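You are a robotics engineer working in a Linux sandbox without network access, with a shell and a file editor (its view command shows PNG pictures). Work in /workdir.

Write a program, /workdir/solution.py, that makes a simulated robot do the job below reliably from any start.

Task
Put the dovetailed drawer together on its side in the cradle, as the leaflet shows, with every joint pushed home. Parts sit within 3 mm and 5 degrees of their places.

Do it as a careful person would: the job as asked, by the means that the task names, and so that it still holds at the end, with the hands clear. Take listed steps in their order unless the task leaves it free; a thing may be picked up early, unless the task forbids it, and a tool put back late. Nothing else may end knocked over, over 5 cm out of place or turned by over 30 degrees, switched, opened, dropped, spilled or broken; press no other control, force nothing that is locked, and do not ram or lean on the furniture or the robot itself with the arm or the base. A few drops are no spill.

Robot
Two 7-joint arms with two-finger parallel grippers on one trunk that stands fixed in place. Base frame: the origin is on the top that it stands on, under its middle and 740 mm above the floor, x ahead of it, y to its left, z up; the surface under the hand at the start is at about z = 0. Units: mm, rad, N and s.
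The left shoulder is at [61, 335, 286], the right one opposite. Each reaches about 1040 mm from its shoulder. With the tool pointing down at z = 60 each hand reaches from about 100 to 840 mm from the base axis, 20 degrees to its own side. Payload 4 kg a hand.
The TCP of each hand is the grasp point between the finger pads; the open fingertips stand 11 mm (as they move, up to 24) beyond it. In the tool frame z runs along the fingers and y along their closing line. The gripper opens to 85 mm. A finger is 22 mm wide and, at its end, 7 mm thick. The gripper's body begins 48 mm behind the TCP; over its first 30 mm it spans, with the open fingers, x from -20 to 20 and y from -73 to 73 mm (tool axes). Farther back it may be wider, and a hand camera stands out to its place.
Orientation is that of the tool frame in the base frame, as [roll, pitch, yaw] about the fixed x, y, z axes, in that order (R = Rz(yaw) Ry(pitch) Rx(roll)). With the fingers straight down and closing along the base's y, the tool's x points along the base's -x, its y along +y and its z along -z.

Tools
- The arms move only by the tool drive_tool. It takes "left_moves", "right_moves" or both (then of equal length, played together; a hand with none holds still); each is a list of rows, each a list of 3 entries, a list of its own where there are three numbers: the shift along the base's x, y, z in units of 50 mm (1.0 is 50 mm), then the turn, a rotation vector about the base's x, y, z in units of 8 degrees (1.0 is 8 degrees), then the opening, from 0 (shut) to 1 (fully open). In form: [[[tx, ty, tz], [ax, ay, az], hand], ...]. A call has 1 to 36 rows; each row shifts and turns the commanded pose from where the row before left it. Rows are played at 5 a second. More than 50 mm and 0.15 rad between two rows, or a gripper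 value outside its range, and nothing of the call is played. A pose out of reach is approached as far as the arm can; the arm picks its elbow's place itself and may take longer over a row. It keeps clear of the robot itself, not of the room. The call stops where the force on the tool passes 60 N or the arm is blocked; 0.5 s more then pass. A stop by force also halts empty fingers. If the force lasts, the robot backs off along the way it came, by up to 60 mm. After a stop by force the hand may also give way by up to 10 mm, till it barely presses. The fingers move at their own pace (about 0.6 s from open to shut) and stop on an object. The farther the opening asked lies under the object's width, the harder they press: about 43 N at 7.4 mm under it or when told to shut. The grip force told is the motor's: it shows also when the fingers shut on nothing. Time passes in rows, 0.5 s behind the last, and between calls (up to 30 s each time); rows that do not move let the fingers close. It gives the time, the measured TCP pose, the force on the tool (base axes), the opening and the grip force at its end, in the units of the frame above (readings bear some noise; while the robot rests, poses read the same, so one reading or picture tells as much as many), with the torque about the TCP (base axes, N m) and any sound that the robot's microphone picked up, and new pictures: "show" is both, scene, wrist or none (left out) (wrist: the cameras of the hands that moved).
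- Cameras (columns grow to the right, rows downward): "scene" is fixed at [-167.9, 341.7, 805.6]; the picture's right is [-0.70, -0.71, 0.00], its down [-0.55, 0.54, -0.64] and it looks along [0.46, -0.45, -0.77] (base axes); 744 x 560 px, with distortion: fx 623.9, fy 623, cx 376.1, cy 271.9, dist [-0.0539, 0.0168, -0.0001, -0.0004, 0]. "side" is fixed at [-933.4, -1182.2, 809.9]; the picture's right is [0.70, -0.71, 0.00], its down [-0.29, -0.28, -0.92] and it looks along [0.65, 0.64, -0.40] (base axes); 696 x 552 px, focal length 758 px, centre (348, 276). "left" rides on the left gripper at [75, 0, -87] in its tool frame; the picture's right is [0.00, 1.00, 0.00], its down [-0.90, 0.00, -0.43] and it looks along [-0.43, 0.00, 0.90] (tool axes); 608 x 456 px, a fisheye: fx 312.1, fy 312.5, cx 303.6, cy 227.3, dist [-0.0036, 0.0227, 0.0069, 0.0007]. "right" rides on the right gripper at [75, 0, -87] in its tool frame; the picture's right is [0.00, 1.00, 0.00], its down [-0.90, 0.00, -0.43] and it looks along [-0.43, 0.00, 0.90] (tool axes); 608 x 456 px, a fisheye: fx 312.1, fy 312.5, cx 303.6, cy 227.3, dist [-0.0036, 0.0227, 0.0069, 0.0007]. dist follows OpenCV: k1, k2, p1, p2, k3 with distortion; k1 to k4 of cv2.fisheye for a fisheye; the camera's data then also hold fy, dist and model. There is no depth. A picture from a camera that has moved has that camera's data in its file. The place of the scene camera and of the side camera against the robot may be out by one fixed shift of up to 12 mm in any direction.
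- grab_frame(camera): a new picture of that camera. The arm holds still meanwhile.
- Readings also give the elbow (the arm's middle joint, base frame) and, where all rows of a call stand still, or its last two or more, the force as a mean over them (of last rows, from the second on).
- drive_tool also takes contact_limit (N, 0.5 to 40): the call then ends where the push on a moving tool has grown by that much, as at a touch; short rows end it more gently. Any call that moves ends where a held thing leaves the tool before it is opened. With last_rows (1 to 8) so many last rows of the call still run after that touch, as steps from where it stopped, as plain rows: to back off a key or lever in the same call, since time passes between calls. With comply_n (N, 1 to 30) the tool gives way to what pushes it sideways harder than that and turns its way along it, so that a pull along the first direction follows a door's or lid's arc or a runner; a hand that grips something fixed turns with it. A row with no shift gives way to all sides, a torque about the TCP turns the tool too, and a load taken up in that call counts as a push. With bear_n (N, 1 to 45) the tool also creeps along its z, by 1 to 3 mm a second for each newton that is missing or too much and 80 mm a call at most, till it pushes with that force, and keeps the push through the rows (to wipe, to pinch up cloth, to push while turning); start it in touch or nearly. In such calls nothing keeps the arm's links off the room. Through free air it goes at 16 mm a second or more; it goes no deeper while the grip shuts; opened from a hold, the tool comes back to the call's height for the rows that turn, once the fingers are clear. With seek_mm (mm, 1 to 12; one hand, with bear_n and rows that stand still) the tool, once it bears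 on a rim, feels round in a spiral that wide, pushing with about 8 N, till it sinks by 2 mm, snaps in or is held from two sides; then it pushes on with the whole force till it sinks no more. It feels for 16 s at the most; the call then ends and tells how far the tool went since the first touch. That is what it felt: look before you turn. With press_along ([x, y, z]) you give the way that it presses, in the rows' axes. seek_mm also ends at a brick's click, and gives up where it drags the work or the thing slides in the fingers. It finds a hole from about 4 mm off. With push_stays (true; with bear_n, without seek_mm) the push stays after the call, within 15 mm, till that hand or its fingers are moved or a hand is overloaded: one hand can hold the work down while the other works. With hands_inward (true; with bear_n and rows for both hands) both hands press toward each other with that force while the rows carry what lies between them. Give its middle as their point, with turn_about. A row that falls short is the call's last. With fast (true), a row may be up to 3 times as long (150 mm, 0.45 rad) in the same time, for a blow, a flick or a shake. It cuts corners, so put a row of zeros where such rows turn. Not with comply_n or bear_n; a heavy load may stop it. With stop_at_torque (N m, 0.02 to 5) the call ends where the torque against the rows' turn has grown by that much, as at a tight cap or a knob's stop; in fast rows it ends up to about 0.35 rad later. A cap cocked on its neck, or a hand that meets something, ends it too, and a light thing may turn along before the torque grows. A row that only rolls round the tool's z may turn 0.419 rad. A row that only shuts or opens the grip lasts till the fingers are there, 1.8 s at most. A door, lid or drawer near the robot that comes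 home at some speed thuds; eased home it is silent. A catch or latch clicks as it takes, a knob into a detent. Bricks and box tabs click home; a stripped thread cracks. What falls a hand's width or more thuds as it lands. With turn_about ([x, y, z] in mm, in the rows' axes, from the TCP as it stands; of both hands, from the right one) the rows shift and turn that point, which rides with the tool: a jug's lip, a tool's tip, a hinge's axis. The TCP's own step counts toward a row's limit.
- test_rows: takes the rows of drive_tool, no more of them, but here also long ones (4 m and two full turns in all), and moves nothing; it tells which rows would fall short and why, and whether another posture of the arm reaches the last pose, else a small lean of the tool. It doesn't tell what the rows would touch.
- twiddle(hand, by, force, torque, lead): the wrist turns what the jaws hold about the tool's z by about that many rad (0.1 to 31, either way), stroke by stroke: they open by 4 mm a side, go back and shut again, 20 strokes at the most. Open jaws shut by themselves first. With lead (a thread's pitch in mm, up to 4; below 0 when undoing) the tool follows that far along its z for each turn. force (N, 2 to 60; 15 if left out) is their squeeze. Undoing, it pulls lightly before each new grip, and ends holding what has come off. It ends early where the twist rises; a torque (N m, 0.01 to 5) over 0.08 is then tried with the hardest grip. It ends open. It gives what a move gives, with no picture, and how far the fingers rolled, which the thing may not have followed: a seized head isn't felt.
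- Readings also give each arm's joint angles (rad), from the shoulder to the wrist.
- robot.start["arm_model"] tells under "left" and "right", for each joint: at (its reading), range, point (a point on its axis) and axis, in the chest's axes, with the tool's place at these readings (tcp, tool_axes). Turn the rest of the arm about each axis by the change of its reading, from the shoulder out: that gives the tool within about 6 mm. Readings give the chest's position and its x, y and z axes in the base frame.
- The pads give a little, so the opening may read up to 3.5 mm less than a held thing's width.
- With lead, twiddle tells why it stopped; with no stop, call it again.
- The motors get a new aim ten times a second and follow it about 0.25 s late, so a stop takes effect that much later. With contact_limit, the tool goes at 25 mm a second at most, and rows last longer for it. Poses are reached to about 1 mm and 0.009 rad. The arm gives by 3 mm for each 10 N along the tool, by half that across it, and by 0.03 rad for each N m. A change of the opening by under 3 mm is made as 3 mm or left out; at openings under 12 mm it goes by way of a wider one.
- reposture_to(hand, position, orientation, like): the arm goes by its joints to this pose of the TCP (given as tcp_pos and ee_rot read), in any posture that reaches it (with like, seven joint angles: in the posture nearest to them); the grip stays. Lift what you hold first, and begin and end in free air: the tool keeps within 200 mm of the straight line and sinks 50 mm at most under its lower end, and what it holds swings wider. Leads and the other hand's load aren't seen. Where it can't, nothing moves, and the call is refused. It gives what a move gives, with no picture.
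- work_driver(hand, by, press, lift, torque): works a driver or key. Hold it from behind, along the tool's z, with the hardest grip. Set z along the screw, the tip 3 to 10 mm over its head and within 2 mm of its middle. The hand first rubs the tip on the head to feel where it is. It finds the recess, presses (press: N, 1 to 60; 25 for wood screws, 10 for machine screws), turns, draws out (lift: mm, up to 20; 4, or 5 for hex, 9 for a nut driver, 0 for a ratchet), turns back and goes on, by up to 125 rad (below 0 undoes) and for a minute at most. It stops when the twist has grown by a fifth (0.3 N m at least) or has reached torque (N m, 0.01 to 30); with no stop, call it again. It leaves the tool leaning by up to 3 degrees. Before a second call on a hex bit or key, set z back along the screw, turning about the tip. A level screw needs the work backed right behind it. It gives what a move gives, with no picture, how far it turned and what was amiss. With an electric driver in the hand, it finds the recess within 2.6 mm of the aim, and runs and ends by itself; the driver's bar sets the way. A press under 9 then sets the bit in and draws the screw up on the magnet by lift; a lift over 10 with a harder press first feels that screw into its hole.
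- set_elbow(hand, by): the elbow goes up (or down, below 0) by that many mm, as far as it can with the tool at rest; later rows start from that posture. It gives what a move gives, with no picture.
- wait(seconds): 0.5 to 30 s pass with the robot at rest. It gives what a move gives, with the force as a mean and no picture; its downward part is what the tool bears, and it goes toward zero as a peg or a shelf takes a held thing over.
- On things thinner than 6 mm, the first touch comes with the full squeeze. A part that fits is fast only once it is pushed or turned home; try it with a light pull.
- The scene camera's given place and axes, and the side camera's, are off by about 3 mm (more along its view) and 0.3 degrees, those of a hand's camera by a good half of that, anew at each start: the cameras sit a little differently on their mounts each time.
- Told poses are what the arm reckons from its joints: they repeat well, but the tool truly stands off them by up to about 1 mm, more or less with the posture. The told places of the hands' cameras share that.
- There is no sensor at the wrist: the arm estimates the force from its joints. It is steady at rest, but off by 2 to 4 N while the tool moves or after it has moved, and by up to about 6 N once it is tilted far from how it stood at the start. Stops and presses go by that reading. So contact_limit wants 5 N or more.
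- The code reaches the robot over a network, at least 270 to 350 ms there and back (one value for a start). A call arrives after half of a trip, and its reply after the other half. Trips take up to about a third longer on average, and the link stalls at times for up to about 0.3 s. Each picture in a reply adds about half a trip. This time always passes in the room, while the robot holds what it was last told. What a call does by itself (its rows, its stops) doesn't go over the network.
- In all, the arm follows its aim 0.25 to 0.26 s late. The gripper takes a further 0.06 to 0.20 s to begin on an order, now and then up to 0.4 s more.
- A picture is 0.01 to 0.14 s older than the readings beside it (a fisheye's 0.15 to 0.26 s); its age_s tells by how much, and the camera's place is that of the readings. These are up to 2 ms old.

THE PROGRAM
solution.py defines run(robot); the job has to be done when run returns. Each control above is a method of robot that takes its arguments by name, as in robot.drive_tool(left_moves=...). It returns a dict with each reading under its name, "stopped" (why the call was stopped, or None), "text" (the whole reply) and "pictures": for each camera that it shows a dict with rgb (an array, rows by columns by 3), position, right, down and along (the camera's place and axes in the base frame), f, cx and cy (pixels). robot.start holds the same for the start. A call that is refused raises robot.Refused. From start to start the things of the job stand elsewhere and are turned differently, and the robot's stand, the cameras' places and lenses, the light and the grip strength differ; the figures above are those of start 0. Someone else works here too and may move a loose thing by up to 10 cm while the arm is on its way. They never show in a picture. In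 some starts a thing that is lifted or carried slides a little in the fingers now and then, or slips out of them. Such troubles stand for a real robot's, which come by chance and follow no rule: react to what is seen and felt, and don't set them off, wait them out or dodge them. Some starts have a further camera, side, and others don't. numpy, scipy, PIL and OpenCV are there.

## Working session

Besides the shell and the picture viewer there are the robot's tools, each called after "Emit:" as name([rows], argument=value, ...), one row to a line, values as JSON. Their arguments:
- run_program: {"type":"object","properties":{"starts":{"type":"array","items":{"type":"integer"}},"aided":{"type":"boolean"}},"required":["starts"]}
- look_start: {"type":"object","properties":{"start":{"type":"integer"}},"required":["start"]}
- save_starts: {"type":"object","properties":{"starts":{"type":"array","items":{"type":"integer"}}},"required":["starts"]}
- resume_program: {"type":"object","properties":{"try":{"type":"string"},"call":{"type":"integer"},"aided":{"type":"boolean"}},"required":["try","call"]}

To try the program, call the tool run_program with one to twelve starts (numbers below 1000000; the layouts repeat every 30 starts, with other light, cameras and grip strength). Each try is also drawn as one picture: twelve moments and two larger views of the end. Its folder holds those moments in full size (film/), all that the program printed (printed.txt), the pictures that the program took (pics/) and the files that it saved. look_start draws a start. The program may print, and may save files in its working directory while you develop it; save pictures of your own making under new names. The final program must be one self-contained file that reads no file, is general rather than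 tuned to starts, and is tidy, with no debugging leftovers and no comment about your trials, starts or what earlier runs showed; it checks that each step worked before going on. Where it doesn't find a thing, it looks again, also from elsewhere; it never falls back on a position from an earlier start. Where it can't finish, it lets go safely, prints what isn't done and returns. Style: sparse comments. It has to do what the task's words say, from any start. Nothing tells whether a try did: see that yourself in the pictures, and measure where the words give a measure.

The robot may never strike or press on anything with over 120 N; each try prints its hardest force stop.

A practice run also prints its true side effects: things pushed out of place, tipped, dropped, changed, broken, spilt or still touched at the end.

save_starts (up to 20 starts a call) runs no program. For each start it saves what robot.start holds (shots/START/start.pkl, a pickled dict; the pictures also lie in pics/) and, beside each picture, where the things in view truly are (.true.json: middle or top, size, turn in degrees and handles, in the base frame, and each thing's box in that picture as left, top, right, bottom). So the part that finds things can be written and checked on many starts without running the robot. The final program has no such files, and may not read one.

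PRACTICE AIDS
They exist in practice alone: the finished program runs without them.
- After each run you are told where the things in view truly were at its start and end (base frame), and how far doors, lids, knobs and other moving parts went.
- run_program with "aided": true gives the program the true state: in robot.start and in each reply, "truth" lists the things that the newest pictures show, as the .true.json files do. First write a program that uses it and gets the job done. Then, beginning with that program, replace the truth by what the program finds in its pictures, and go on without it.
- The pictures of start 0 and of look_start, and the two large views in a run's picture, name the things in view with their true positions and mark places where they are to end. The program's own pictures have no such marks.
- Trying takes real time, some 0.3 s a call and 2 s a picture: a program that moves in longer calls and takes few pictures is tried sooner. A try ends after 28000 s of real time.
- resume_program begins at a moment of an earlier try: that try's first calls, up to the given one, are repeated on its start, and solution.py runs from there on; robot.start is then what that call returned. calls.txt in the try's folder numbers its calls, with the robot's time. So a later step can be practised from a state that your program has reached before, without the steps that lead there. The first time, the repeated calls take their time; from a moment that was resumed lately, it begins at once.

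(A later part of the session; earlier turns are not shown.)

```bash
cd /workdir && cat tools/load.py tools/dbg.py tools/base.py tools/list.py tools/t2.py && python tools/list.py
```

```text
import sys,pickle,time,glob,json; sys.path[:0]=['/workdir/tools','/workdir/tmp']
open('/workdir/tmp/S.py','w').write(''.join(open(f).read() for f in sorted(glob.glob('/workdir/src/*.py'))))
import S; from S import *; from dbg import *
np.set_printoptions(precision=2,suppress=True,linewidth=200)
import numpy as np, cv2
from PIL import Image
def overlay(S,fit,layout,scale=3,crop=True,gamma=0.8,views=None):
    placed=layout(fit.x); out={}
    for (view,shape,T,_),m,h in zip(placed,fit.matches,fit.hits):
        if id(view) not in out:
            out[id(view)]=[cv2.resize((255*(view.rgb/255)**gamma).astype(np.uint8),None,fx=scale,fy=scale,interpolation=cv2.INTER_CUBIC),[]]
        im,pts=out[id(view)]
        uv=view.project(S.apply(T,shape.points[m[0]])); pts.append(uv)
        for p,hh in zip(uv,h):
            cv2.circle(im,tuple(int(round(c*16)) for c in (p+0.5)*scale-0.5),int(16*max(1,scale/3)),(0,160,255) if hh>0.5 else (255,0,0),-1,cv2.LINE_AA,4)
    ims=[]
    for im,pts in out.values():
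        P=np.vstack(pts)
        if crop and len(P):
            a=np.maximum(0,(P.min(0)-12)*scale).astype(int); b=((P.max(0)+12)*scale).astype(int); im=im[a[1]:b[1],a[0]:b[0]]
        ims.append(im)
    return ims
def sheet(ims,out,width=1800):
    x=y=h=0; pos=[]
    for i in ims:
        if x+i.shape[1]>width and x: x=0;y+=h+4;h=0
        pos.append((x,y)); x+=i.shape[1]+4; h=max(h,i.shape[0])
    W=Image.new('RGB',(max(p[0]+i.shape[1] for p,i in zip(pos,ims)),y+h))
    for p,i in zip(pos,ims): W.paste(Image.fromarray(i),p)
    W.save(out)
def edge_table(S,fits,shape,minn=8):
    "mean offset (mm, along the direction in which the edge can be seen to move) per edge"
    rows={}
    for fit,layout in fits:
        errs=np.split(fit.errors,np.cumsum([len(m[0]) for m in fit.matches])[:-1])
        for (view,sh,T,_),m,e in zip(layout(fit.x),fit.matches,errs):
            if sh is not shape: continue
            P=sh.points[m[0]]; uv=view.project(S.apply(T,P))
            G=np.array([((view.project(S.apply(T,P+0.01*a))-uv)*m[2]).sum(1)/0.01 for a in np.eye(3)]).T
            cr=S.crowded(uv,m[2])
            for k,g,ee,w,c in zip(m[0],G,e,m[4],cr):
                if w>0.3 and abs(ee)<2.5 and not c: rows.setdefault(sh.line[k],[]).append((*g,-ee))
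    for l,r in sorted(rows.items()):
        r=np.array(r)
        if len(r)<minn: continue
        P=shape.points[shape.line==l]; t=shape.along[shape.line==l][0]
        ax=[a for a in range(3) if abs(t[a])<0.5]; a=max(ax,key=lambda a:np.abs(r[:,a]).mean())
        d=r[:,3]/np.where(np.abs(r[:,a])>0.3,r[:,a],np.nan)
        print(l,'mid',np.round(P.mean(0),1),'dir','xyz'[np.argmax(np.abs(t))],'n',len(r),'d'+'xyz'[a],'%.2f +- %.2f'%(np.nanmedian(d),np.nanstd(d)))
import numpy as np, cv2, pickle, time
from scipy.spatial.transform import Rotation as Rot

def rotv(v): return Rot.from_rotvec(np.asarray(v,float)).as_matrix()
def logr(R): return Rot.from_matrix(R).as_rotvec()
def rz(a): return rotv([0,0,a])
DOWN=np.diag([-1.,1,-1])
D=np.radians

class Arm:
    def __init__(s,robot,name,reply):
        s.robot,s.name=robot,name
        s.take(reply); s.opening=min(1,reply[name+'_grip_width']/85)
    def take(s,r):
        n=s.name
        s.p=np.array(r[n+'_tcp_pos'],float); s.R=Rot.from_euler('xyz',r[n+'_ee_rot']).as_matrix()
        s.f=np.array(r[n+'_force']); s.t=np.array(r[n+'_wrist_torque']); s.w=r[n+'_grip_width']; s.q=np.array(r[n+'_joint angles']); s.ff=r[n+'_finger_force']; s.last=r
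    def rows(s,dp,dr,step=40,rstep=0.13):
        n=max(1,int(np.ceil(max(np.linalg.norm(dp)/step,np.linalg.norm(dr)/rstep))))
        return [[list(map(float,dp/n/50)),list(map(float,dr/n/D(8))),float(s.opening)] for _ in range(n)]
    def drive(s,rows,**k):
        while rows:
            kk=dict(k)
            if len(rows)>36: kk.pop('show',None)
            r=s.robot.drive_tool(**{s.name+'_moves':rows[:36]},**kk); s.take(r); rows=rows[36:]
            if r['stopped']: print('STOPPED',r['stopped']); break
        return r
    def go(s,p,R=None,step=40,**k):
        R=s.R if R is None else R
        return s.drive(s.rows(np.array(p,float)-s.p,logr(R@s.R.T),step),**k)
    def snap(s):
        r=s.robot.grab_frame(camera=s.name); return r
def aim(target,dist,yaw,tilt=0):
    "tool pose whose camera looks at the target; tilt is of the tool about its y"
    R=rz(yaw)@rotv([0,tilt,0])@DOWN
    along=R@np.array([-0.4318,0,0.902])
    return np.array(target)-dist*along-R@np.array([75,0,-87.]),R
import json,glob,pickle
names=['lower drawer side','drawer front','slotted block','drawer back','drawer bottom','upper drawer side','board rest','drawer leaflet']
allnames=set()
for s in range(30):
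    th={}
    for f in glob.glob(f'shots/{s}/pics/*.true.json'):
        for t in json.load(open(f))['things']:
            k=(t['name'],tuple(t.get('centre',t.get('top',[0]))))
            th[k]=t
            allnames.add(t['name'])
            if 'size' not in t and s<8: print(t)
    st=pickle.load(open(f'shots/{s}/start.pkl','rb'))
    out=f'{s:2d} '
    for n in names:
        c=[t for k,t in th.items() if k[0]==n]
        if not c: out+='| -- '; continue
        t=c[0]
        out+='| %d,%d,%d y%d t%d '%(*t['centre'],t['yaw'],t['tilt'])
    print(out, len(st['pictures']))
print(names)
print(allnames)
from load import *
M0=pose([75.1,0,-87.6],turn([-.349,-.349,1.5427]))
def wire(im,proj,pieces,col=(255,0,0),scale=1):
    for p in pieces:
        h=ConvexHull(p)
        for i,others in enumerate(h.neighbors):
            for j in others[others>i]:
                if h.equations[i,:3]@h.equations[j,:3]>0.999: continue
                a,b=p[np.intersect1d(h.simplices[i],h.simplices[j])]
                uv=(proj(np.linspace(a,b,12))+0.5)*scale-0.5
                cv2.polylines(im,[np.round(uv*16).astype(np.int32)],False,col,1,cv2.LINE_AA,4)
if __name__=='__main__':
  s4=pickle.load(open('runs/004_start0/shots.pkl','rb'))
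  ims=[]
  for k,w in((0,85.3),(7,42.5),(2,12)):
    v=View(s4[k][4]); im=cv2.resize((255*(v.rgb/255)**.6).astype(np.uint8),None,fx=1.5,fy=1.5)
    wire(im,lambda P:v.project(apply(inv(M0),P)),hand_pieces(w),scale=1.5); ims.append(im[360:])
  from cam import Cam
  for s in (6,23,29):
    st=pickle.load(open(f'shots/{s}/start.pkl','rb')); c=Cam(st['pictures']['scene']); im=cv2.resize(c.rgb,None,fx=2,fy=2)
    h='left' if s==6 else 'right'
    T=pose(st[h+'_tcp_pos'],Rotation.from_euler('xyz',st[h+'_ee_rot']).as_matrix())
    wire(im,lambda P:c.proj(apply(T,P)),hand_pieces(85)+WRIST_PIECES,scale=2)
    u=(c.proj(apply(T,[0,0,-100]))*2).astype(int); ims.append(im[max(0,u[1]-350):u[1]+330,max(0,u[0]-250):u[0]+340])
  sheet(ims,'tmp/a.png',1840)
 0 | 220,-80,15 y-90 t0 | 370,121,60 y49 t0 | 166,142,15 y3 t0 | 241,146,68 y3 t0 | 256,-271,60 y20 t3 | 172,-435,6 y102 t0 | 270,-375,7 y-90 t0 | 533,-220,133 y-97 t0  4
 1 | 320,70,15 y-90 t0 | 184,120,60 y-105 t0 | 384,231,15 y-7 t0 | 458,223,68 y-7 t0 | 307,-101,60 y15 t3 | 218,-283,15 y-113 t8 | 290,-229,7 y-116 t0 | 577,-86,133 y-89 t0  4
 2 | 320,20,15 y-90 t0 | 139,143,60 y-131 t0 | 354,275,15 y9 t0 | 428,287,68 y9 t0 | 252,-154,60 y9 t3 | 290,-347,10 y93 t3 | 301,-292,7 y-124 t0 | 604,-215,133 y-92 t0  4
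 3 | 270,-130,15 y-90 t0 | 381,-50,60 y-161 t0 | 345,126,15 y-15 t0 | 418,106,68 y-15 t0 | 304,-286,60 y7 t2 | 322,-446,19 y-146 t4 | 277,-451,7 y-55 t0 | 574,-258,133 y-90 t0  4
 4 | 320,-80,15 y-90 t0 | 178,190,60 y-143 t0 | 366,112,15 y-12 t0 | 439,97,68 y-12 t0 | 408,-249,60 y13 t3 | 281,-467,6 y171 t0 | -- | 630,-275,133 y-90 t0  4
{'name': 'brown carton front top flap', 'centre': [779.0, 290.0, 2.0], 'handles': [[754.0, 290.0, 2.0]], 'moves': 'turns', 'axis': [0.0, 1.0, 0.0], 'pivot': [812.0, 290.0, 2.0], 'now': 0.0, 'shut_open': [90.0, 0.0]}
{'name': 'brown carton back top flap', 'centre': [779.0, 420.0, 10.0], 'handles': [[754.0, 420.0, 10.0]], 'moves': 'turns', 'axis': [0.0, -1.0, 0.0], 'pivot': [812.0, 420.0, 10.0], 'now': 0.0, 'shut_open': [90.0, 0.0], 'box': [55, 318, 69, 335]}
{'name': 'brown carton left top flap', 'centre': [783.0, 260.0, 8.0], 'handles': [[758.0, 260.0, 8.0]], 'moves': 'turns', 'axis': [0.0, -1.0, -0.03], 'pivot': [816.0, 260.0, 8.0], 'now': 0.0, 'shut_open': [90.0, 0.0]}
{'name': 'brown carton right top flap', 'centre': [783.0, 450.0, 4.0], 'handles': [[758.0, 450.0, 4.0]], 'moves': 'turns', 'axis': [0.0, 1.0, 0.03], 'pivot': [816.0, 450.0, 4.0], 'now': -0.0, 'shut_open': [90.0, 0.0]}
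{'name': 'brown carton front top flap', 'centre': [779.0, 290.0, 2.0], 'handles': [[754.0, 290.0, 2.0]], 'moves': 'turns', 'axis': [0.0, 1.0, 0.0], 'pivot': [812.0, 290.0, 2.0], 'now': 0.0, 'shut_open': [90.0, 0.0], 'box': [-10, 279, 9, 300]}
{'name': 'brown carton back top flap', 'centre': [779.0, 420.0, 10.0], 'handles': [[754.0, 420.0, 10.0]], 'moves': 'turns', 'axis': [0.0, -1.0, 0.0], 'pivot': [812.0, 420.0, 10.0], 'now': 0.0, 'shut_open': [90.0, 0.0]}
{'name': 'brown carton left top flap', 'centre': [783.0, 260.0, 8.0], 'handles': [[758.0, 260.0, 8.0]], 'moves': 'turns', 'axis': [0.0, -1.0, -0.03], 'pivot': [816.0, 260.0, 8.0], 'now': 0.0, 'shut_open': [90.0, 0.0], 'box': [-10, 269, 5, 294]}
{'name': 'brown carton right top flap', 'centre': [783.0, 450.0, 4.0], 'handles': [[758.0, 450.0, 4.0]], 'moves': 'turns', 'axis': [0.0, 1.0, 0.03], 'pivot': [816.0, 450.0, 4.0], 'now': -0.0, 'shut_open': [90.0, 0.0]}
{'name': 'brown carton front top flap', 'centre': [779.0, 290.0, 2.0], 'handles': [[754.0, 290.0, 2.0]], 'moves': 'turns', 'axis': [0.0, 1.0, 0.0], 'pivot': [812.0, 290.0, 2.0], 'now': 0.0, 'shut_open': [90.0, 0.0]}
{'name': 'brown carton back top flap', 'centre': [779.0, 420.0, 10.0], 'handles': [[754.0, 420.0, 10.0]], 'moves': 'turns', 'axis': [0.0, -1.0, 0.0], 'pivot': [812.0, 420.0, 10.0], 'now': 0.0, 'shut_open': [90.0, 0.0], 'box': [553, 311, 592, 339]}
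{'name': 'brown carton left top flap', 'centre': [783.0, 260.0, 8.0], 'handles': [[758.0, 260.0, 8.0]], 'moves': 'turns', 'axis': [0.0, -1.0, -0.03], 'pivot': [816.0, 260.0, 8.0], 'now': 0.0, 'shut_open': [90.0, 0.0]}
{'name': 'brown carton right top flap', 'centre': [783.0, 450.0, 4.0], 'handles': [[758.0, 450.0, 4.0]], 'moves': 'turns', 'axis': [0.0, 1.0, 0.03], 'pivot': [816.0, 450.0, 4.0], 'now': -0.0, 'shut_open': [90.0, 0.0], 'box': [555, 310, 590, 318]}
{'name': 'brown carton front top flap', 'centre': [779.0, 290.0, 2.0], 'handles': [[754.0, 290.0, 2.0]], 'moves': 'turns', 'axis': [0.0, 1.0, 0.0], 'pivot': [812.0, 290.0, 2.0], 'now': 0.0, 'shut_open': [90.0, 0.0], 'box': [200, 292, 335, 332]}
{'name': 'brown carton back top flap', 'centre': [779.0, 420.0, 10.0], 'handles': [[754.0, 420.0, 10.0]], 'moves': 'turns', 'axis': [0.0, -1.0, 0.0], 'pivot': [812.0, 420.0, 10.0], 'now': 0.0, 'shut_open': [90.0, 0.0], 'box': [294, 296, 413, 336]}
{'name': 'brown carton left top flap', 'centre': [783.0, 260.0, 8.0], 'handles': [[758.0, 260.0, 8.0]], 'moves': 'turns', 'axis': [0.0, -1.0, -0.03], 'pivot': [816.0, 260.0, 8.0], 'now': 0.0, 'shut_open': [90.0, 0.0], 'box': [201, 296, 290, 337]}
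{'name': 'brown carton right top flap', 'centre': [783.0, 450.0, 4.0], 'handles': [[758.0, 450.0, 4.0]], 'moves': 'turns', 'axis': [0.0, 1.0, 0.03], 'pivot': [816.0, 450.0, 4.0], 'now': -0.0, 'shut_open': [90.0, 0.0], 'box': [339, 295, 404, 300]}
 5 | -- | 326,-24,60 y-123 t0 | -- | 356,266,68 y-10 t0 | 222,-159,60 y30 t3 | 303,-353,15 y-128 t6 | 270,-275,7 y-90 t0 | 528,-106,133 y-89 t0  4
 6 | 320,20,15 y-90 t0 | 432,89,60 y151 t0 | 346,211,15 y-7 t0 | 421,202,68 y-7 t0 | 382,-170,60 y-27 t3 | 273,-389,6 y136 t0 | 370,-275,7 y-90 t0 | 620,-118,133 y-98 t0  4
 7 | 320,20,15 y-90 t0 | 125,86,60 y159 t0 | 384,209,15 y-26 t0 | 452,177,68 y-26 t0 | 354,-156,60 y34 t3 | 369,-412,6 y-41 t0 | 370,-275,7 y-90 t0 | 638,-161,133 y-89 t0  4
 8 | 270,20,15 y-90 t0 | 421,204,60 y112 t0 | -- | 280,246,68 y23 t0 | 296,-161,60 y-26 t3 | 247,-374,6 y179 t0 | -- | 574,-132,133 y-86 t0  4
 9 | 270,-30,15 y-90 t0 | 414,63,60 y31 t0 | 321,209,15 y4 t0 | 395,214,68 y4 t0 | 337,-227,60 y-13 t3 | 326,-429,13 y-38 t5 | 299,-376,7 y-83 t0 | 573,-193,133 y-90 t0  4
10 | 270,-80,15 y-90 t0 | 427,-160,60 y-168 t0 | 304,96,15 y9 t0 | 378,108,68 y9 t0 | 365,-261,60 y21 t3 | 230,-449,6 y141 t0 | 320,-375,7 y-90 t0 | 576,-234,133 y-90 t0  4
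11 | -- | 348,79,60 y-157 t0 | 317,196,15 y-6 t0 | 392,188,68 y-6 t0 | 325,-196,60 y14 t3 | 329,-329,20 y-177 t0 | 357,-346,7 y-86 t0 | 580,-170,133 y-101 t0  4
12 | 220,-80,15 y-90 t0 | 75,134,60 y-105 t0 | 305,144,15 y8 t0 | 379,154,68 y8 t0 | 164,-248,60 y3 t3 | 193,-487,6 y178 t0 | 270,-375,7 y-90 t0 | 507,-199,133 y-87 t0  4
13 | 320,-80,15 y-90 t0 | 474,-68,15 y-72 t90 | 306,113,15 y25 t0 | 374,145,68 y25 t0 | 282,-236,60 y-6 t3 | 390,-462,9 y-82 t2 | 370,-375,7 y-90 t0 | 612,-293,133 y-84 t0  4
14 | -- | 409,-189,60 y162 t0 | 294,64,15 y17 t0 | 366,86,68 y17 t0 | 211,-303,60 y-30 t3 | 212,-530,6 y-61 t0 | 320,-425,7 y-90 t0 | 571,-259,133 y-86 t0  4
15 | 320,-30,15 y-90 t0 | 179,-68,15 y-88 t90 | 282,178,15 y-30 t0 | 347,141,68 y-30 t0 | 321,-186,60 y6 t3 | 404,-409,14 y-123 t18 | 329,-344,7 y-106 t0 | 633,-171,133 y-88 t0  4
16 | 270,-30,15 y-90 t0 | 119,47,60 y-106 t0 | 249,216,15 y-22 t0 | 319,188,68 y-22 t0 | 227,-204,60 y-12 t3 | 273,-422,16 y51 t6 | -- | 580,-138,133 y-88 t0  4
17 | 270,70,15 y-90 t0 | 419,142,60 y14 t0 | 328,322,15 y11 t0 | 402,336,68 y11 t0 | 361,-115,60 y38 t3 | 295,-324,6 y-156 t0 | 320,-225,7 y-90 t0 | 572,-74,133 y-92 t0  4
18 | 320,20,15 y-90 t0 | 430,-68,60 y169 t0 | 344,197,15 y-5 t0 | 419,191,68 y-5 t0 | 384,-175,60 y15 t3 | 286,-330,17 y49 t7 | 370,-275,7 y-90 t0 | 614,-142,133 y-87 t0  4
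19 | 320,-80,15 y-90 t0 | 477,26,60 y79 t0 | 406,162,15 y-21 t0 | 476,134,68 y-21 t0 | 239,-260,60 y13 t3 | 274,-451,15 y77 t10 | 370,-375,7 y-90 t0 | 596,-235,133 y-89 t0  4
20 | 270,20,15 y-90 t0 | 438,145,60 y-93 t0 | 240,266,15 y14 t0 | 313,284,68 y14 t0 | 354,-171,60 y-4 t3 | 389,-10,6 y-116 t0 | 320,-275,7 y-90 t0 | 579,-153,133 y-93 t0  4
21 | 270,-30,15 y-90 t0 | 154,141,60 y161 t0 | 320,157,15 y4 t0 | 395,162,68 y4 t0 | 255,-184,60 y-4 t3 | 398,-17,6 y-68 t0 | 320,-325,7 y-90 t0 | 589,-150,133 y-90 t0  4
22 | -- | 99,17,60 y-82 t0 | 279,178,15 y13 t0 | 352,195,68 y13 t0 | 283,-294,60 y-1 t3 | 138,-471,6 y173 t0 | 270,-375,7 y-90 t0 | 514,-292,133 y-84 t0  4
23 | 320,20,15 y-90 t0 | 476,79,60 y86 t0 | 312,214,15 y-4 t0 | 386,209,68 y-4 t0 | 318,-186,60 y8 t3 | 324,-322,20 y5 t0 | 324,-322,7 y-85 t0 | 627,-169,133 y-90 t0  4
24 | 320,-30,15 y-90 t0 | 226,173,28 y-138 t90 | 347,215,15 y-5 t0 | 422,209,68 y-5 t0 | 401,-194,60 y19 t3 | 434,-375,18 y47 t13 | 370,-325,7 y-90 t0 | 637,-141,133 y-90 t0  4
25 | 270,-30,15 y-90 t0 | 409,-21,60 y-4 t0 | 269,219,15 y-18 t0 | 340,195,68 y-18 t0 | 327,-196,60 y24 t3 | 321,-365,14 y127 t6 | 320,-325,7 y-90 t0 | 587,-135,133 y-89 t0  4
26 | 270,20,15 y-90 t0 | 439,87,60 y9 t0 | 268,213,15 y17 t0 | 339,235,68 y17 t0 | 250,-175,60 y5 t3 | 367,-324,17 y-174 t24 | 318,-283,7 y-86 t0 | 589,-100,133 y-90 t0  4
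27 | 270,-30,15 y-90 t0 | 437,-4,60 y-59 t0 | 246,188,15 y-28 t0 | 313,154,68 y-28 t0 | 271,-212,60 y-11 t3 | 262,-334,20 y-177 t0 | 320,-325,7 y-90 t0 | 590,-188,133 y-91 t0  4
28 | 320,20,15 y-90 t0 | 146,-24,60 y-41 t0 | 325,225,15 y11 t0 | 399,239,68 y11 t0 | 306,-164,60 y-11 t3 | 203,-368,15 y51 t20 | 240,-298,7 y-68 t0 | 609,-110,133 y-101 t0  4
29 | 320,20,15 y-90 t0 | 454,10,60 y-32 t0 | 375,221,15 y13 t0 | 448,237,68 y13 t0 | 392,-164,60 y-7 t3 | 429,-397,16 y85 t6 | 393,-307,7 y-110 t0 | 638,-102,133 y-94 t0  4
['lower drawer side', 'drawer front', 'slotted block', 'drawer back', 'drawer bottom', 'upper drawer side', 'board rest', 'drawer leaflet']
{'brown carton left top flap', 'drawer bottom', 'upper drawer side', 'drawer front', 'slotted block', 'drawer back', 'lower drawer side', 'panel block', 'ten-sided frame', 'board rest', 'knob pack', 'drawer leaflet', 'carton leaflet', 'brown carton right top flap', 'divider', 'brown carton back top flap', 'oak doorstop', 'slim diamond', 'brown carton front top flap'}
```

View /workdir/start0/pics/000_scene.png

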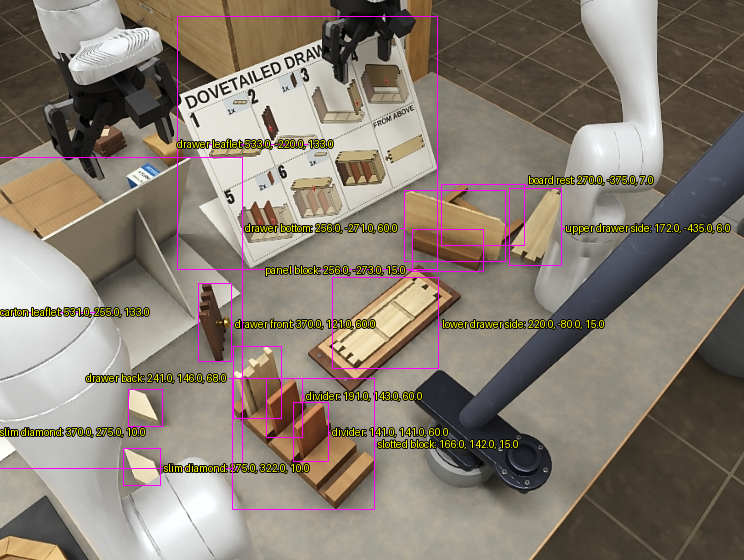

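```bash
cd /workdir && ls runs/003_start0/pics runs/004_start0/pics runs/006_start0 runs/007_start0; cat tools/mont.py; cat tools/cam.py; python - <<'E'
import pickle
st=pickle.load(open('shots/0/start.pkl','rb'))
print(st.keys()); print(st['arm_model']); print(st['text'][:1500])
for f in ('runs/003_start0/shots.pkl','runs/004_start0/shots.pkl'):
    for i,s in enumerate(pickle.load(open(f,'rb'))): print(f[5:8],i,s[0],s[1],s[2].round(0))
E
```

```text
runs/003_start0/pics:
000_left.json
000_left.png
000_right.json
000_right.png
000_scene.json
000_scene.png
000_side.json
000_side.png
003_right.json
003_right.png
006_right.json
006_right.png
008_right.json
008_right.png
010_right.json
010_right.png
013_right.json
013_right.png
015_right.json
015_right.png
018_right.json
018_right.png
020_right.json
020_right.png
023_right.json
023_right.png
025_right.json
025_right.png
027_right.json
027_right.png
032_left.json
032_left.png
035_left.json
035_left.png
037_left.json
037_left.png
040_left.json
040_left.png
042_left.json
042_left.png
045_left.json
045_left.png

runs/004_start0/pics:
000_left.json
000_left.png
000_right.json
000_right.png
000_scene.json
000_scene.png
000_side.json
000_side.png
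006_left.json
006_left.png
013_left.json
013_left.png
016_left.json
016_left.png
023_right.json
023_right.png
025_right.json
025_right.png
029_right.json
029_right.png
033_right.json
033_right.png
048_left.json
048_left.png
053_left.json
053_left.png
057_right.json
057_right.png
059_right.json
059_right.png
063_right.json
063_right.png
067_right.json
067_right.png

runs/006_start0:
calls.txt
film
film.png
log.pkl
pics
printed.txt
solution.py

runs/007_start0:
calls.txt
film
film.png
log.pkl
pics
printed.txt
solution.py
import sys
from PIL import Image, ImageDraw
def mont(files,out,cols=2,scale=1.5,crop=None):
    ims=[Image.open(f).convert('RGB') for f in files]
    if crop: ims=[i.crop(crop) for i in ims]
    w=int(ims[0].width*scale);h=int(ims[0].height*scale)
    W=Image.new('RGB',(w*cols,h*((len(ims)+cols-1)//cols)))
    for k,(i,f) in enumerate(zip(ims,files)):
        i=i.resize((w,h),Image.LANCZOS); ImageDraw.Draw(i).text((4,4),f[-32:],fill=(255,0,0))
        W.paste(i,((k%cols)*w,(k//cols)*h))
    W.save(out)
if __name__=='__main__':
    mont(sys.argv[4:],sys.argv[1],int(sys.argv[2]),float(sys.argv[3]))
import numpy as np, cv2
class Cam:
    def __init__(s,p):
        s.rgb=p['rgb']; s.o=np.array(p['position'],float)
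        M=np.array([p['right'],p['down'],p['along']],float)
        u,_,v=np.linalg.svd(M); s.M=u@v
        s.f=np.array([p['f'],p.get('fy',p['f'])]); s.c=np.array([p['cx'],p['cy']]); s.k=np.array(p.get('dist',[0]*5)); s.fish=p.get('model')=='fisheye'
    def proj(s,P):
        q=(np.asarray(P,float)-s.o)@s.M.T
        if s.fish:
            r=np.hypot(q[...,0],q[...,1])+1e-9; t=np.arctan2(r,q[...,2]); t2=t*t
            k=s.k; d=t*(1+t2*(k[0]+t2*(k[1]+t2*(k[2]+t2*k[3]))))
            return q[...,:2]*(d/r)[...,None]*s.f+s.c
        x=q[...,:2]/q[...,2:]; r2=(x*x).sum(-1,keepdims=True)
        return x*(1+s.k[0]*r2+s.k[1]*r2*r2)*s.f+s.c
    def ray(s,uv):
        x=(np.asarray(uv,float)-s.c)/s.f; d=np.linalg.norm(x,axis=-1,keepdims=True)+1e-12; t=d.copy(); k=s.k
        for _ in range(8):
            t2=t*t; t=d/(1+t2*(k[0]+t2*(k[1]+t2*(k[2]+t2*k[3]))))
        return np.concatenate([x/d*np.sin(t),np.cos(t)],-1)@s.M
def ortho(cam,o,u,v,ur,vr,ppm=8,grid=5):
    us=np.arange(ur[0],ur[1],1/ppm); vs=np.arange(vr[0],vr[1],1/ppm)
    P=np.array(o)+us[None,:,None]*np.array(u)+vs[:,None,None]*np.array(v)
    m=cam.proj(P).astype(np.float32)
    im=cv2.remap(cam.rgb,m[...,0],m[...,1],cv2.INTER_CUBIC)
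    im=np.ascontiguousarray(im)
    if grid:
        for a in np.arange(np.ceil(ur[0]/grid)*grid,ur[1],grid):
            x=int(round((a-ur[0])*ppm))
            cv2.putText(im,'%d'%a,(x-8,10),0,0.35,(255,0,0))
            for b in np.arange(np.ceil(vr[0]/grid)*grid,vr[1],grid):
                y=int(round((b-vr[0])*ppm)); cv2.circle(im,(x,y),1,(0,0,255),-1)
        for b in np.arange(np.ceil(vr[0]/grid)*grid,vr[1],grid):
            cv2.putText(im,'%d'%b,(0,int(round((b-vr[0])*ppm))+3),0,0.35,(255,0,0))
    return im
dict_keys(['stopped', 'text', 'time_s', 'left_tcp_pos', 'left_ee_rot', 'left_force', 'left_wrist_torque', 'left_grip_width', 'left_finger_force', 'left_joint angles', 'left_elbow', 'right_tcp_pos', 'right_ee_rot', 'right_force', 'right_wrist_torque', 'right_grip_width', 'right_finger_force', 'right_joint angles', 'right_elbow', 'chest position', 'chest axes', 'pictures', 'arm_model'])
{'left': {'at': [0.1227, 0.3269, -0.51313, 1.3823, 0.15987, 1.47219, 2.51223], 'range': [[-3.05433, 3.05433], [-2.19911, 2.19911], [-3.05433, 3.05433], [0.03491, 2.53073], [-3.05433, 3.05433], [-2.04204, 2.04204], [-3.05433, 3.05433]], 'point': [[60.0, 330.0, -128.3], [60.7, 335.3, 0.0], [128.5, 333.4, 199.3], [191.9, 320.0, 399.5], [356.1, 192.9, 380.2], [441.3, 130.8, 369.9], [441.4, 130.6, 202.4]], 'axis': [[0.0, 0.0, -1.0], [0.1223, 0.9925, 0.0], [0.3187, -0.0393, 0.947], [0.5679, 0.8078, -0.1576], [0.8051, -0.585, -0.0974], [0.5879, 0.8089, 0.0008], [0.0013, 0.0, -1.0]], 'slides': [False, False, False, False, False, False, False], 'tcp': [441.6, 130.6, 60.4], 'tool_axes': [[-1.0, -0.001, -0.0013], [-0.001, 1.0, 0.0], [0.0013, 0.0, -1.0]]}, 'right': {'at': [-0.69237, 0.70005, -1.45072, 1.61949, 0.70127, 1.45456, 2.32164], 'range': [[-3.05433, 3.05433], [-2.19911, 2.19911],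 [-3.05433, 3.05433], [0.03491, 2.53073], [-3.05433, 3.05433], [-2.04204, 2.04204], [-3.05433, 3.05433]], 'point': [[60.0, -330.0, -128.3], [56.6, -334.1, 0.0], [156.8, -425.6, 160.9], [257.9, -508.4, 325.9], [396.2, -353.6, 306.2], [468.1, -276.7, 294.1], [468.3, -276.6, 126.6]], 'axis': [[0.0, 0.0, 1.0], [0.6384, 0.7697, 0.0], [-0.4959, 0.4113, -0.7649], [-0.5081, 0.5769, 0.6396], [-0.6793, -0.7249, 0.1143], [-0.7299, 0.6836, -0.0018], [-0.0025, 0.0, 1.0]], 'slides': [False, False, False, False, False, False, False], 'tcp': [468.7, -276.6, -15.4], 'tool_axes': [[-1.0, 0.0018, -0.0025], [0.0018, 1.0, 0.0], [0.0025, 0.0, -1.0]]}}
time_s: 0.0
left_tcp_pos: [441.6, 130.6, 346.2]
left_ee_rot: [-3.142, 0.002, -3.14]
left_force: [0.0, 0.0, 0.0]
left_wrist_torque: [0.0, 0.0, 0.0]
left_grip_width: 85.3
left_finger_force: 0.1
left_joint angles: [0.122, 0.326, -0.513, 1.382, 0.161, 1.471, 2.512]
left_elbow: [192.2, 319.9, 685.0]
right_tcp_pos: [468.8, -276.7, 270.3]
right_ee_rot: [-3.141, 0.002, 3.14]
right_force: [0.0, 0.0, 0.0]
right_wrist_torque: [0.0, 0.0, 0.0]
right_grip_width: 85.3
right_finger_force: 0.0
right_joint angles: [-0.693, 0.7, -1.45, 1.62, 0.702, 1.454, 2.321]
right_elbow: [257.8, -507.9, 612.1]
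chest position: [-0.1, -0.0, 285.8]
chest axes: [[1.0, 0.0, 0.0], [0.0, 1.0, 0.0], [0.0, 0.0, 1.0]]
003 0 cradle far right [166. -81. 205.]
003 1 cradle near right [225. -80.  78.]
003 2 cradle front end right [235. -10.  60.]
003 3 cradle back end right [ 235. -150.   61.]
003 4 up right [220. -80. 200.]
003 5 cradle front end right [220.   5.  60.]
003 6 cradle back end right [220. -90.  70.]
003 7 up right [221. -79. 251.]
003 8 bottom right [ 253. -272.  187.]
003 9 up right [ 230. -435.  249.]
003 10 upper right [ 182. -435.  150.]
003 11 front left [380. 120. 167.]
003 12 front left [376. 129. 167.]
003 13 front left [378. 115. 167.]
003 14 back left [252. 147. 175.]
003 15 back left [241. 136. 175.]
003 16 div left [172. 146. 169.]
004 0 over front left [376. 128. 135.]
004 1 at front left [376. 128. 103.]
004 2 front in hand left [376. 128. 260.]
004 3 inner face right [299. -24. 231.]
004 4 inner face right [300.  24. 200.]
004 5 edge right [300.   3. 201.]
004 6 outer right [300.  16. 200.]
004 7 over back left [240. 146. 145.]
004 8 back in hand left [241. 146. 260.]
004 9 b1 right [299. -25. 231.]
004 10 b1 right [301.  25. 200.]
004 11 edge right [300.   3. 200.]
004 12 b2 right [300.  25. 201.]
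```

```bash
cd /workdir && python tools/mont.py tmp/a.png 3 1 runs/004_start0/pics/{006_left,013_left,016_left,023_right,025_right,029_right,048_left,053_left,057_right}.png && python tools/mont.py tmp/b.png 3 1 runs/003_start0/pics/{003_right,006_right,008_right,020_right,023_right,027_right,032_left,040_left,045_left}.png
```

```text
(no output)
```

View /workdir/tmp/a.png

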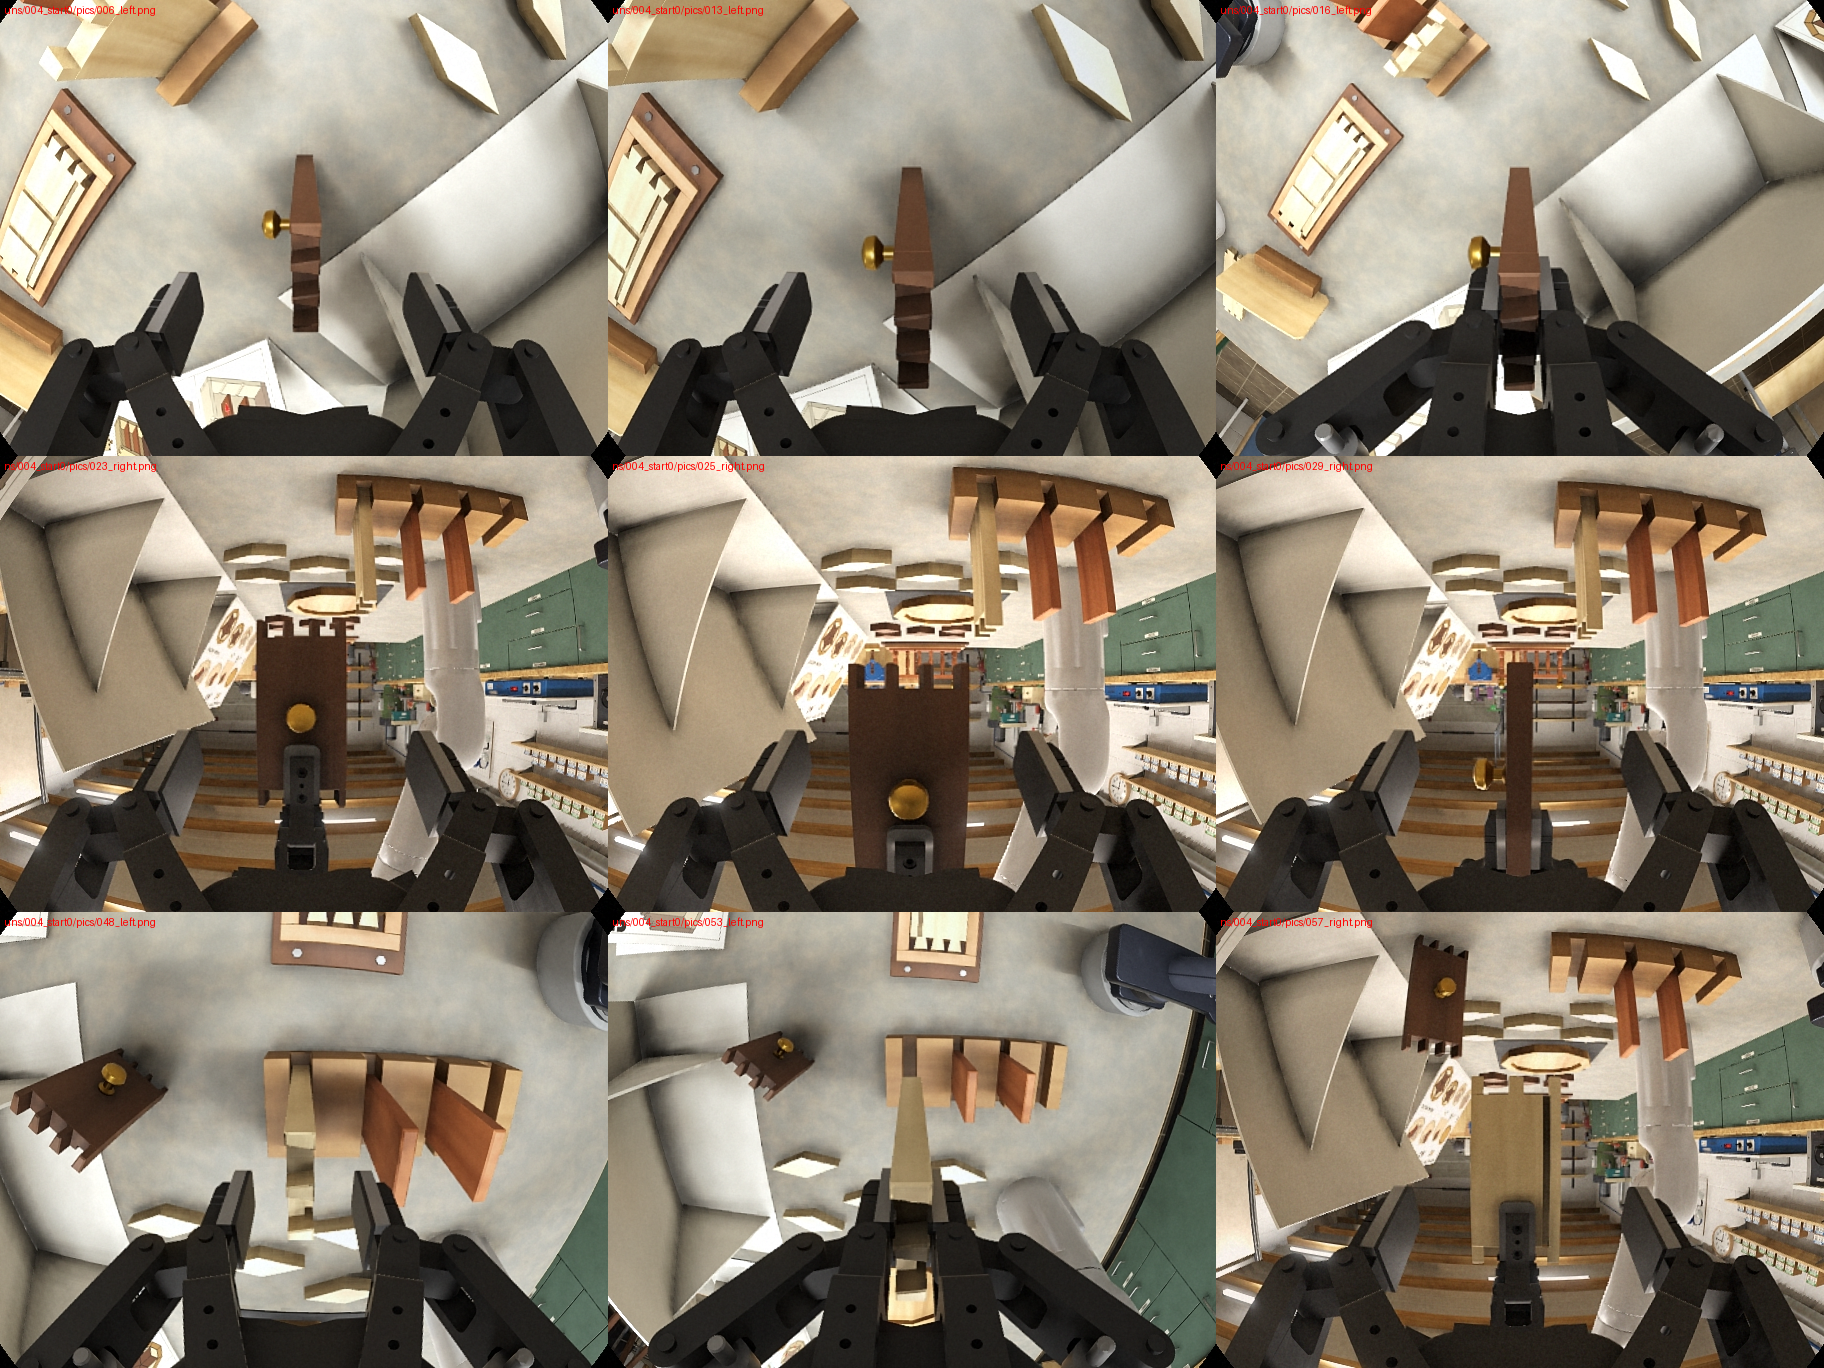

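View /workdir/tmp/b.png

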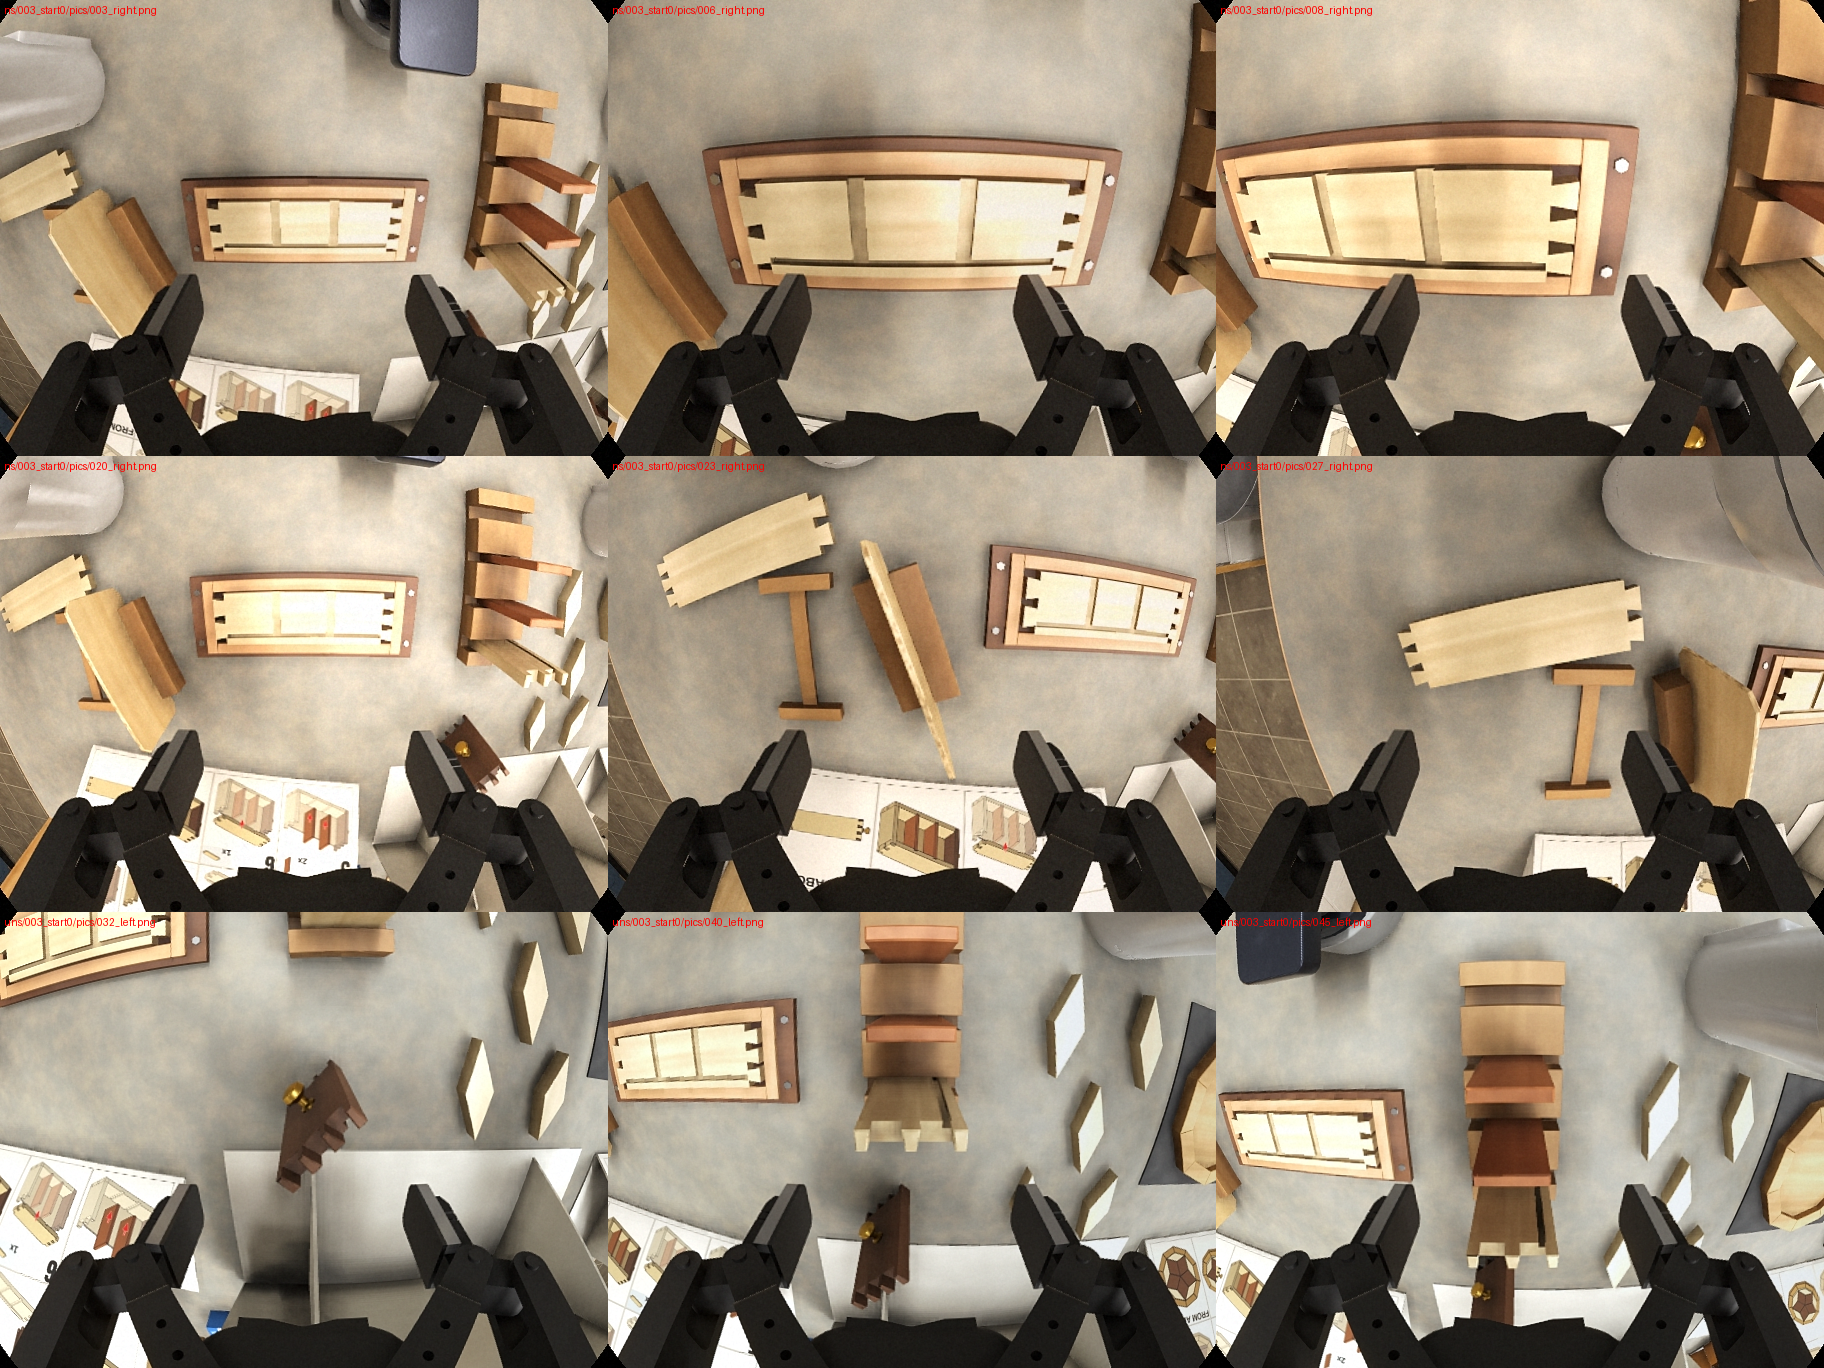

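```bash
cd /workdir && cat runs/006_start0/solution.py | tail -25; head -50 runs/006_start0/printed.txt; cat runs/007_start0/solution.py | tail -22; head -40 runs/007_start0/printed.txt
```

```text
def run(robot):
    np.set_printoptions(precision=2,suppress=True,linewidth=200)
    L=Arm(robot,'left',robot.start); R=Arm(robot,'right',robot.start)
    R.go([350,-150,300])
    P,Rg=aim([220,-80,21],150,D(8))
    R.go(P,Rg)
    log=[]; cmd=np.zeros(6)
    def step(dp,dr=(0,0,0),**k):
        cmd[:3]+=dp; cmd[3:]+=dr
        R.drive(R.rows(np.array(dp,float),np.array(dr,float)),**k); p1=R.p.copy()
        r=R.snap(); R.take(robot.wait(seconds=0.5))
        log.append((cmd.copy(),p1,R.p.copy(),R.R.copy(),r['pictures']['right']))
    step([0,0,0])
    for i in range(8): step([0.2,0,0])
    for i in range(5): step([-0.2,0,0])
    for i in range(3): step([0,0.3,0])
    for i in range(3): step([0,0,1])
    for i in range(2): step([0,0,10])
    for i in range(2): step([0,0,-10])
    for i in range(6): step([0,0,0],[0,0,0.002])
    for i in range(2): step([0,0,5])
    step([0,0,0],[0,0,0.03]); step([0,0,0],[0,0,-0.03])
    for i in range(3): step([0,0,0],[0,0.003,0])
    step([5,5,0]); step([-5,-5,0]); step([5,5,0]); step([-5,-5,0])
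    pickle.dump(log,open('log.pkl','wb'))
    R=rz(yaw)@rotv([0,tilt,0])@DOWN
    along=R@np.array([-0.4318,0,0.902])
    return np.array(target)-dist*along-R@np.array([75,0,-87.]),R
def run(robot):
    np.set_printoptions(precision=2,suppress=True,linewidth=200)
    L=Arm(robot,'left',robot.start); R=Arm(robot,'right',robot.start)
    R.go([350,-150,300])
    P,Rg=np.array([220,-80,150.]),rz(D(20))@DOWN
    R.go(P,Rg)
    log=[]; cmd=np.zeros(6)
    def step(dp,dr=(0,0,0),**k):
        cmd[:3]+=dp; cmd[3:]+=dr
        R.drive(R.rows(np.array(dp,float),np.array(dr,float))+R.rows(np.zeros(3),np.zeros(3))*2,**k)
        log.append((cmd.copy(),R.p.copy(),R.R.copy(),R.q.copy(),R.last['right_ee_rot']))
    step([0,0,0])
    for a in np.eye(3):
        for i in range(30): step(0.15*a)
    for i in range(15): step([0,0,-0.15])
    for a in np.eye(3):
        for i in range(20): step([0,0,0],0.0015*a)
    for i in range(10): step([0,0,0],[0,0,-0.0015])
    pickle.dump(log,open('log.pkl','wb'))
```

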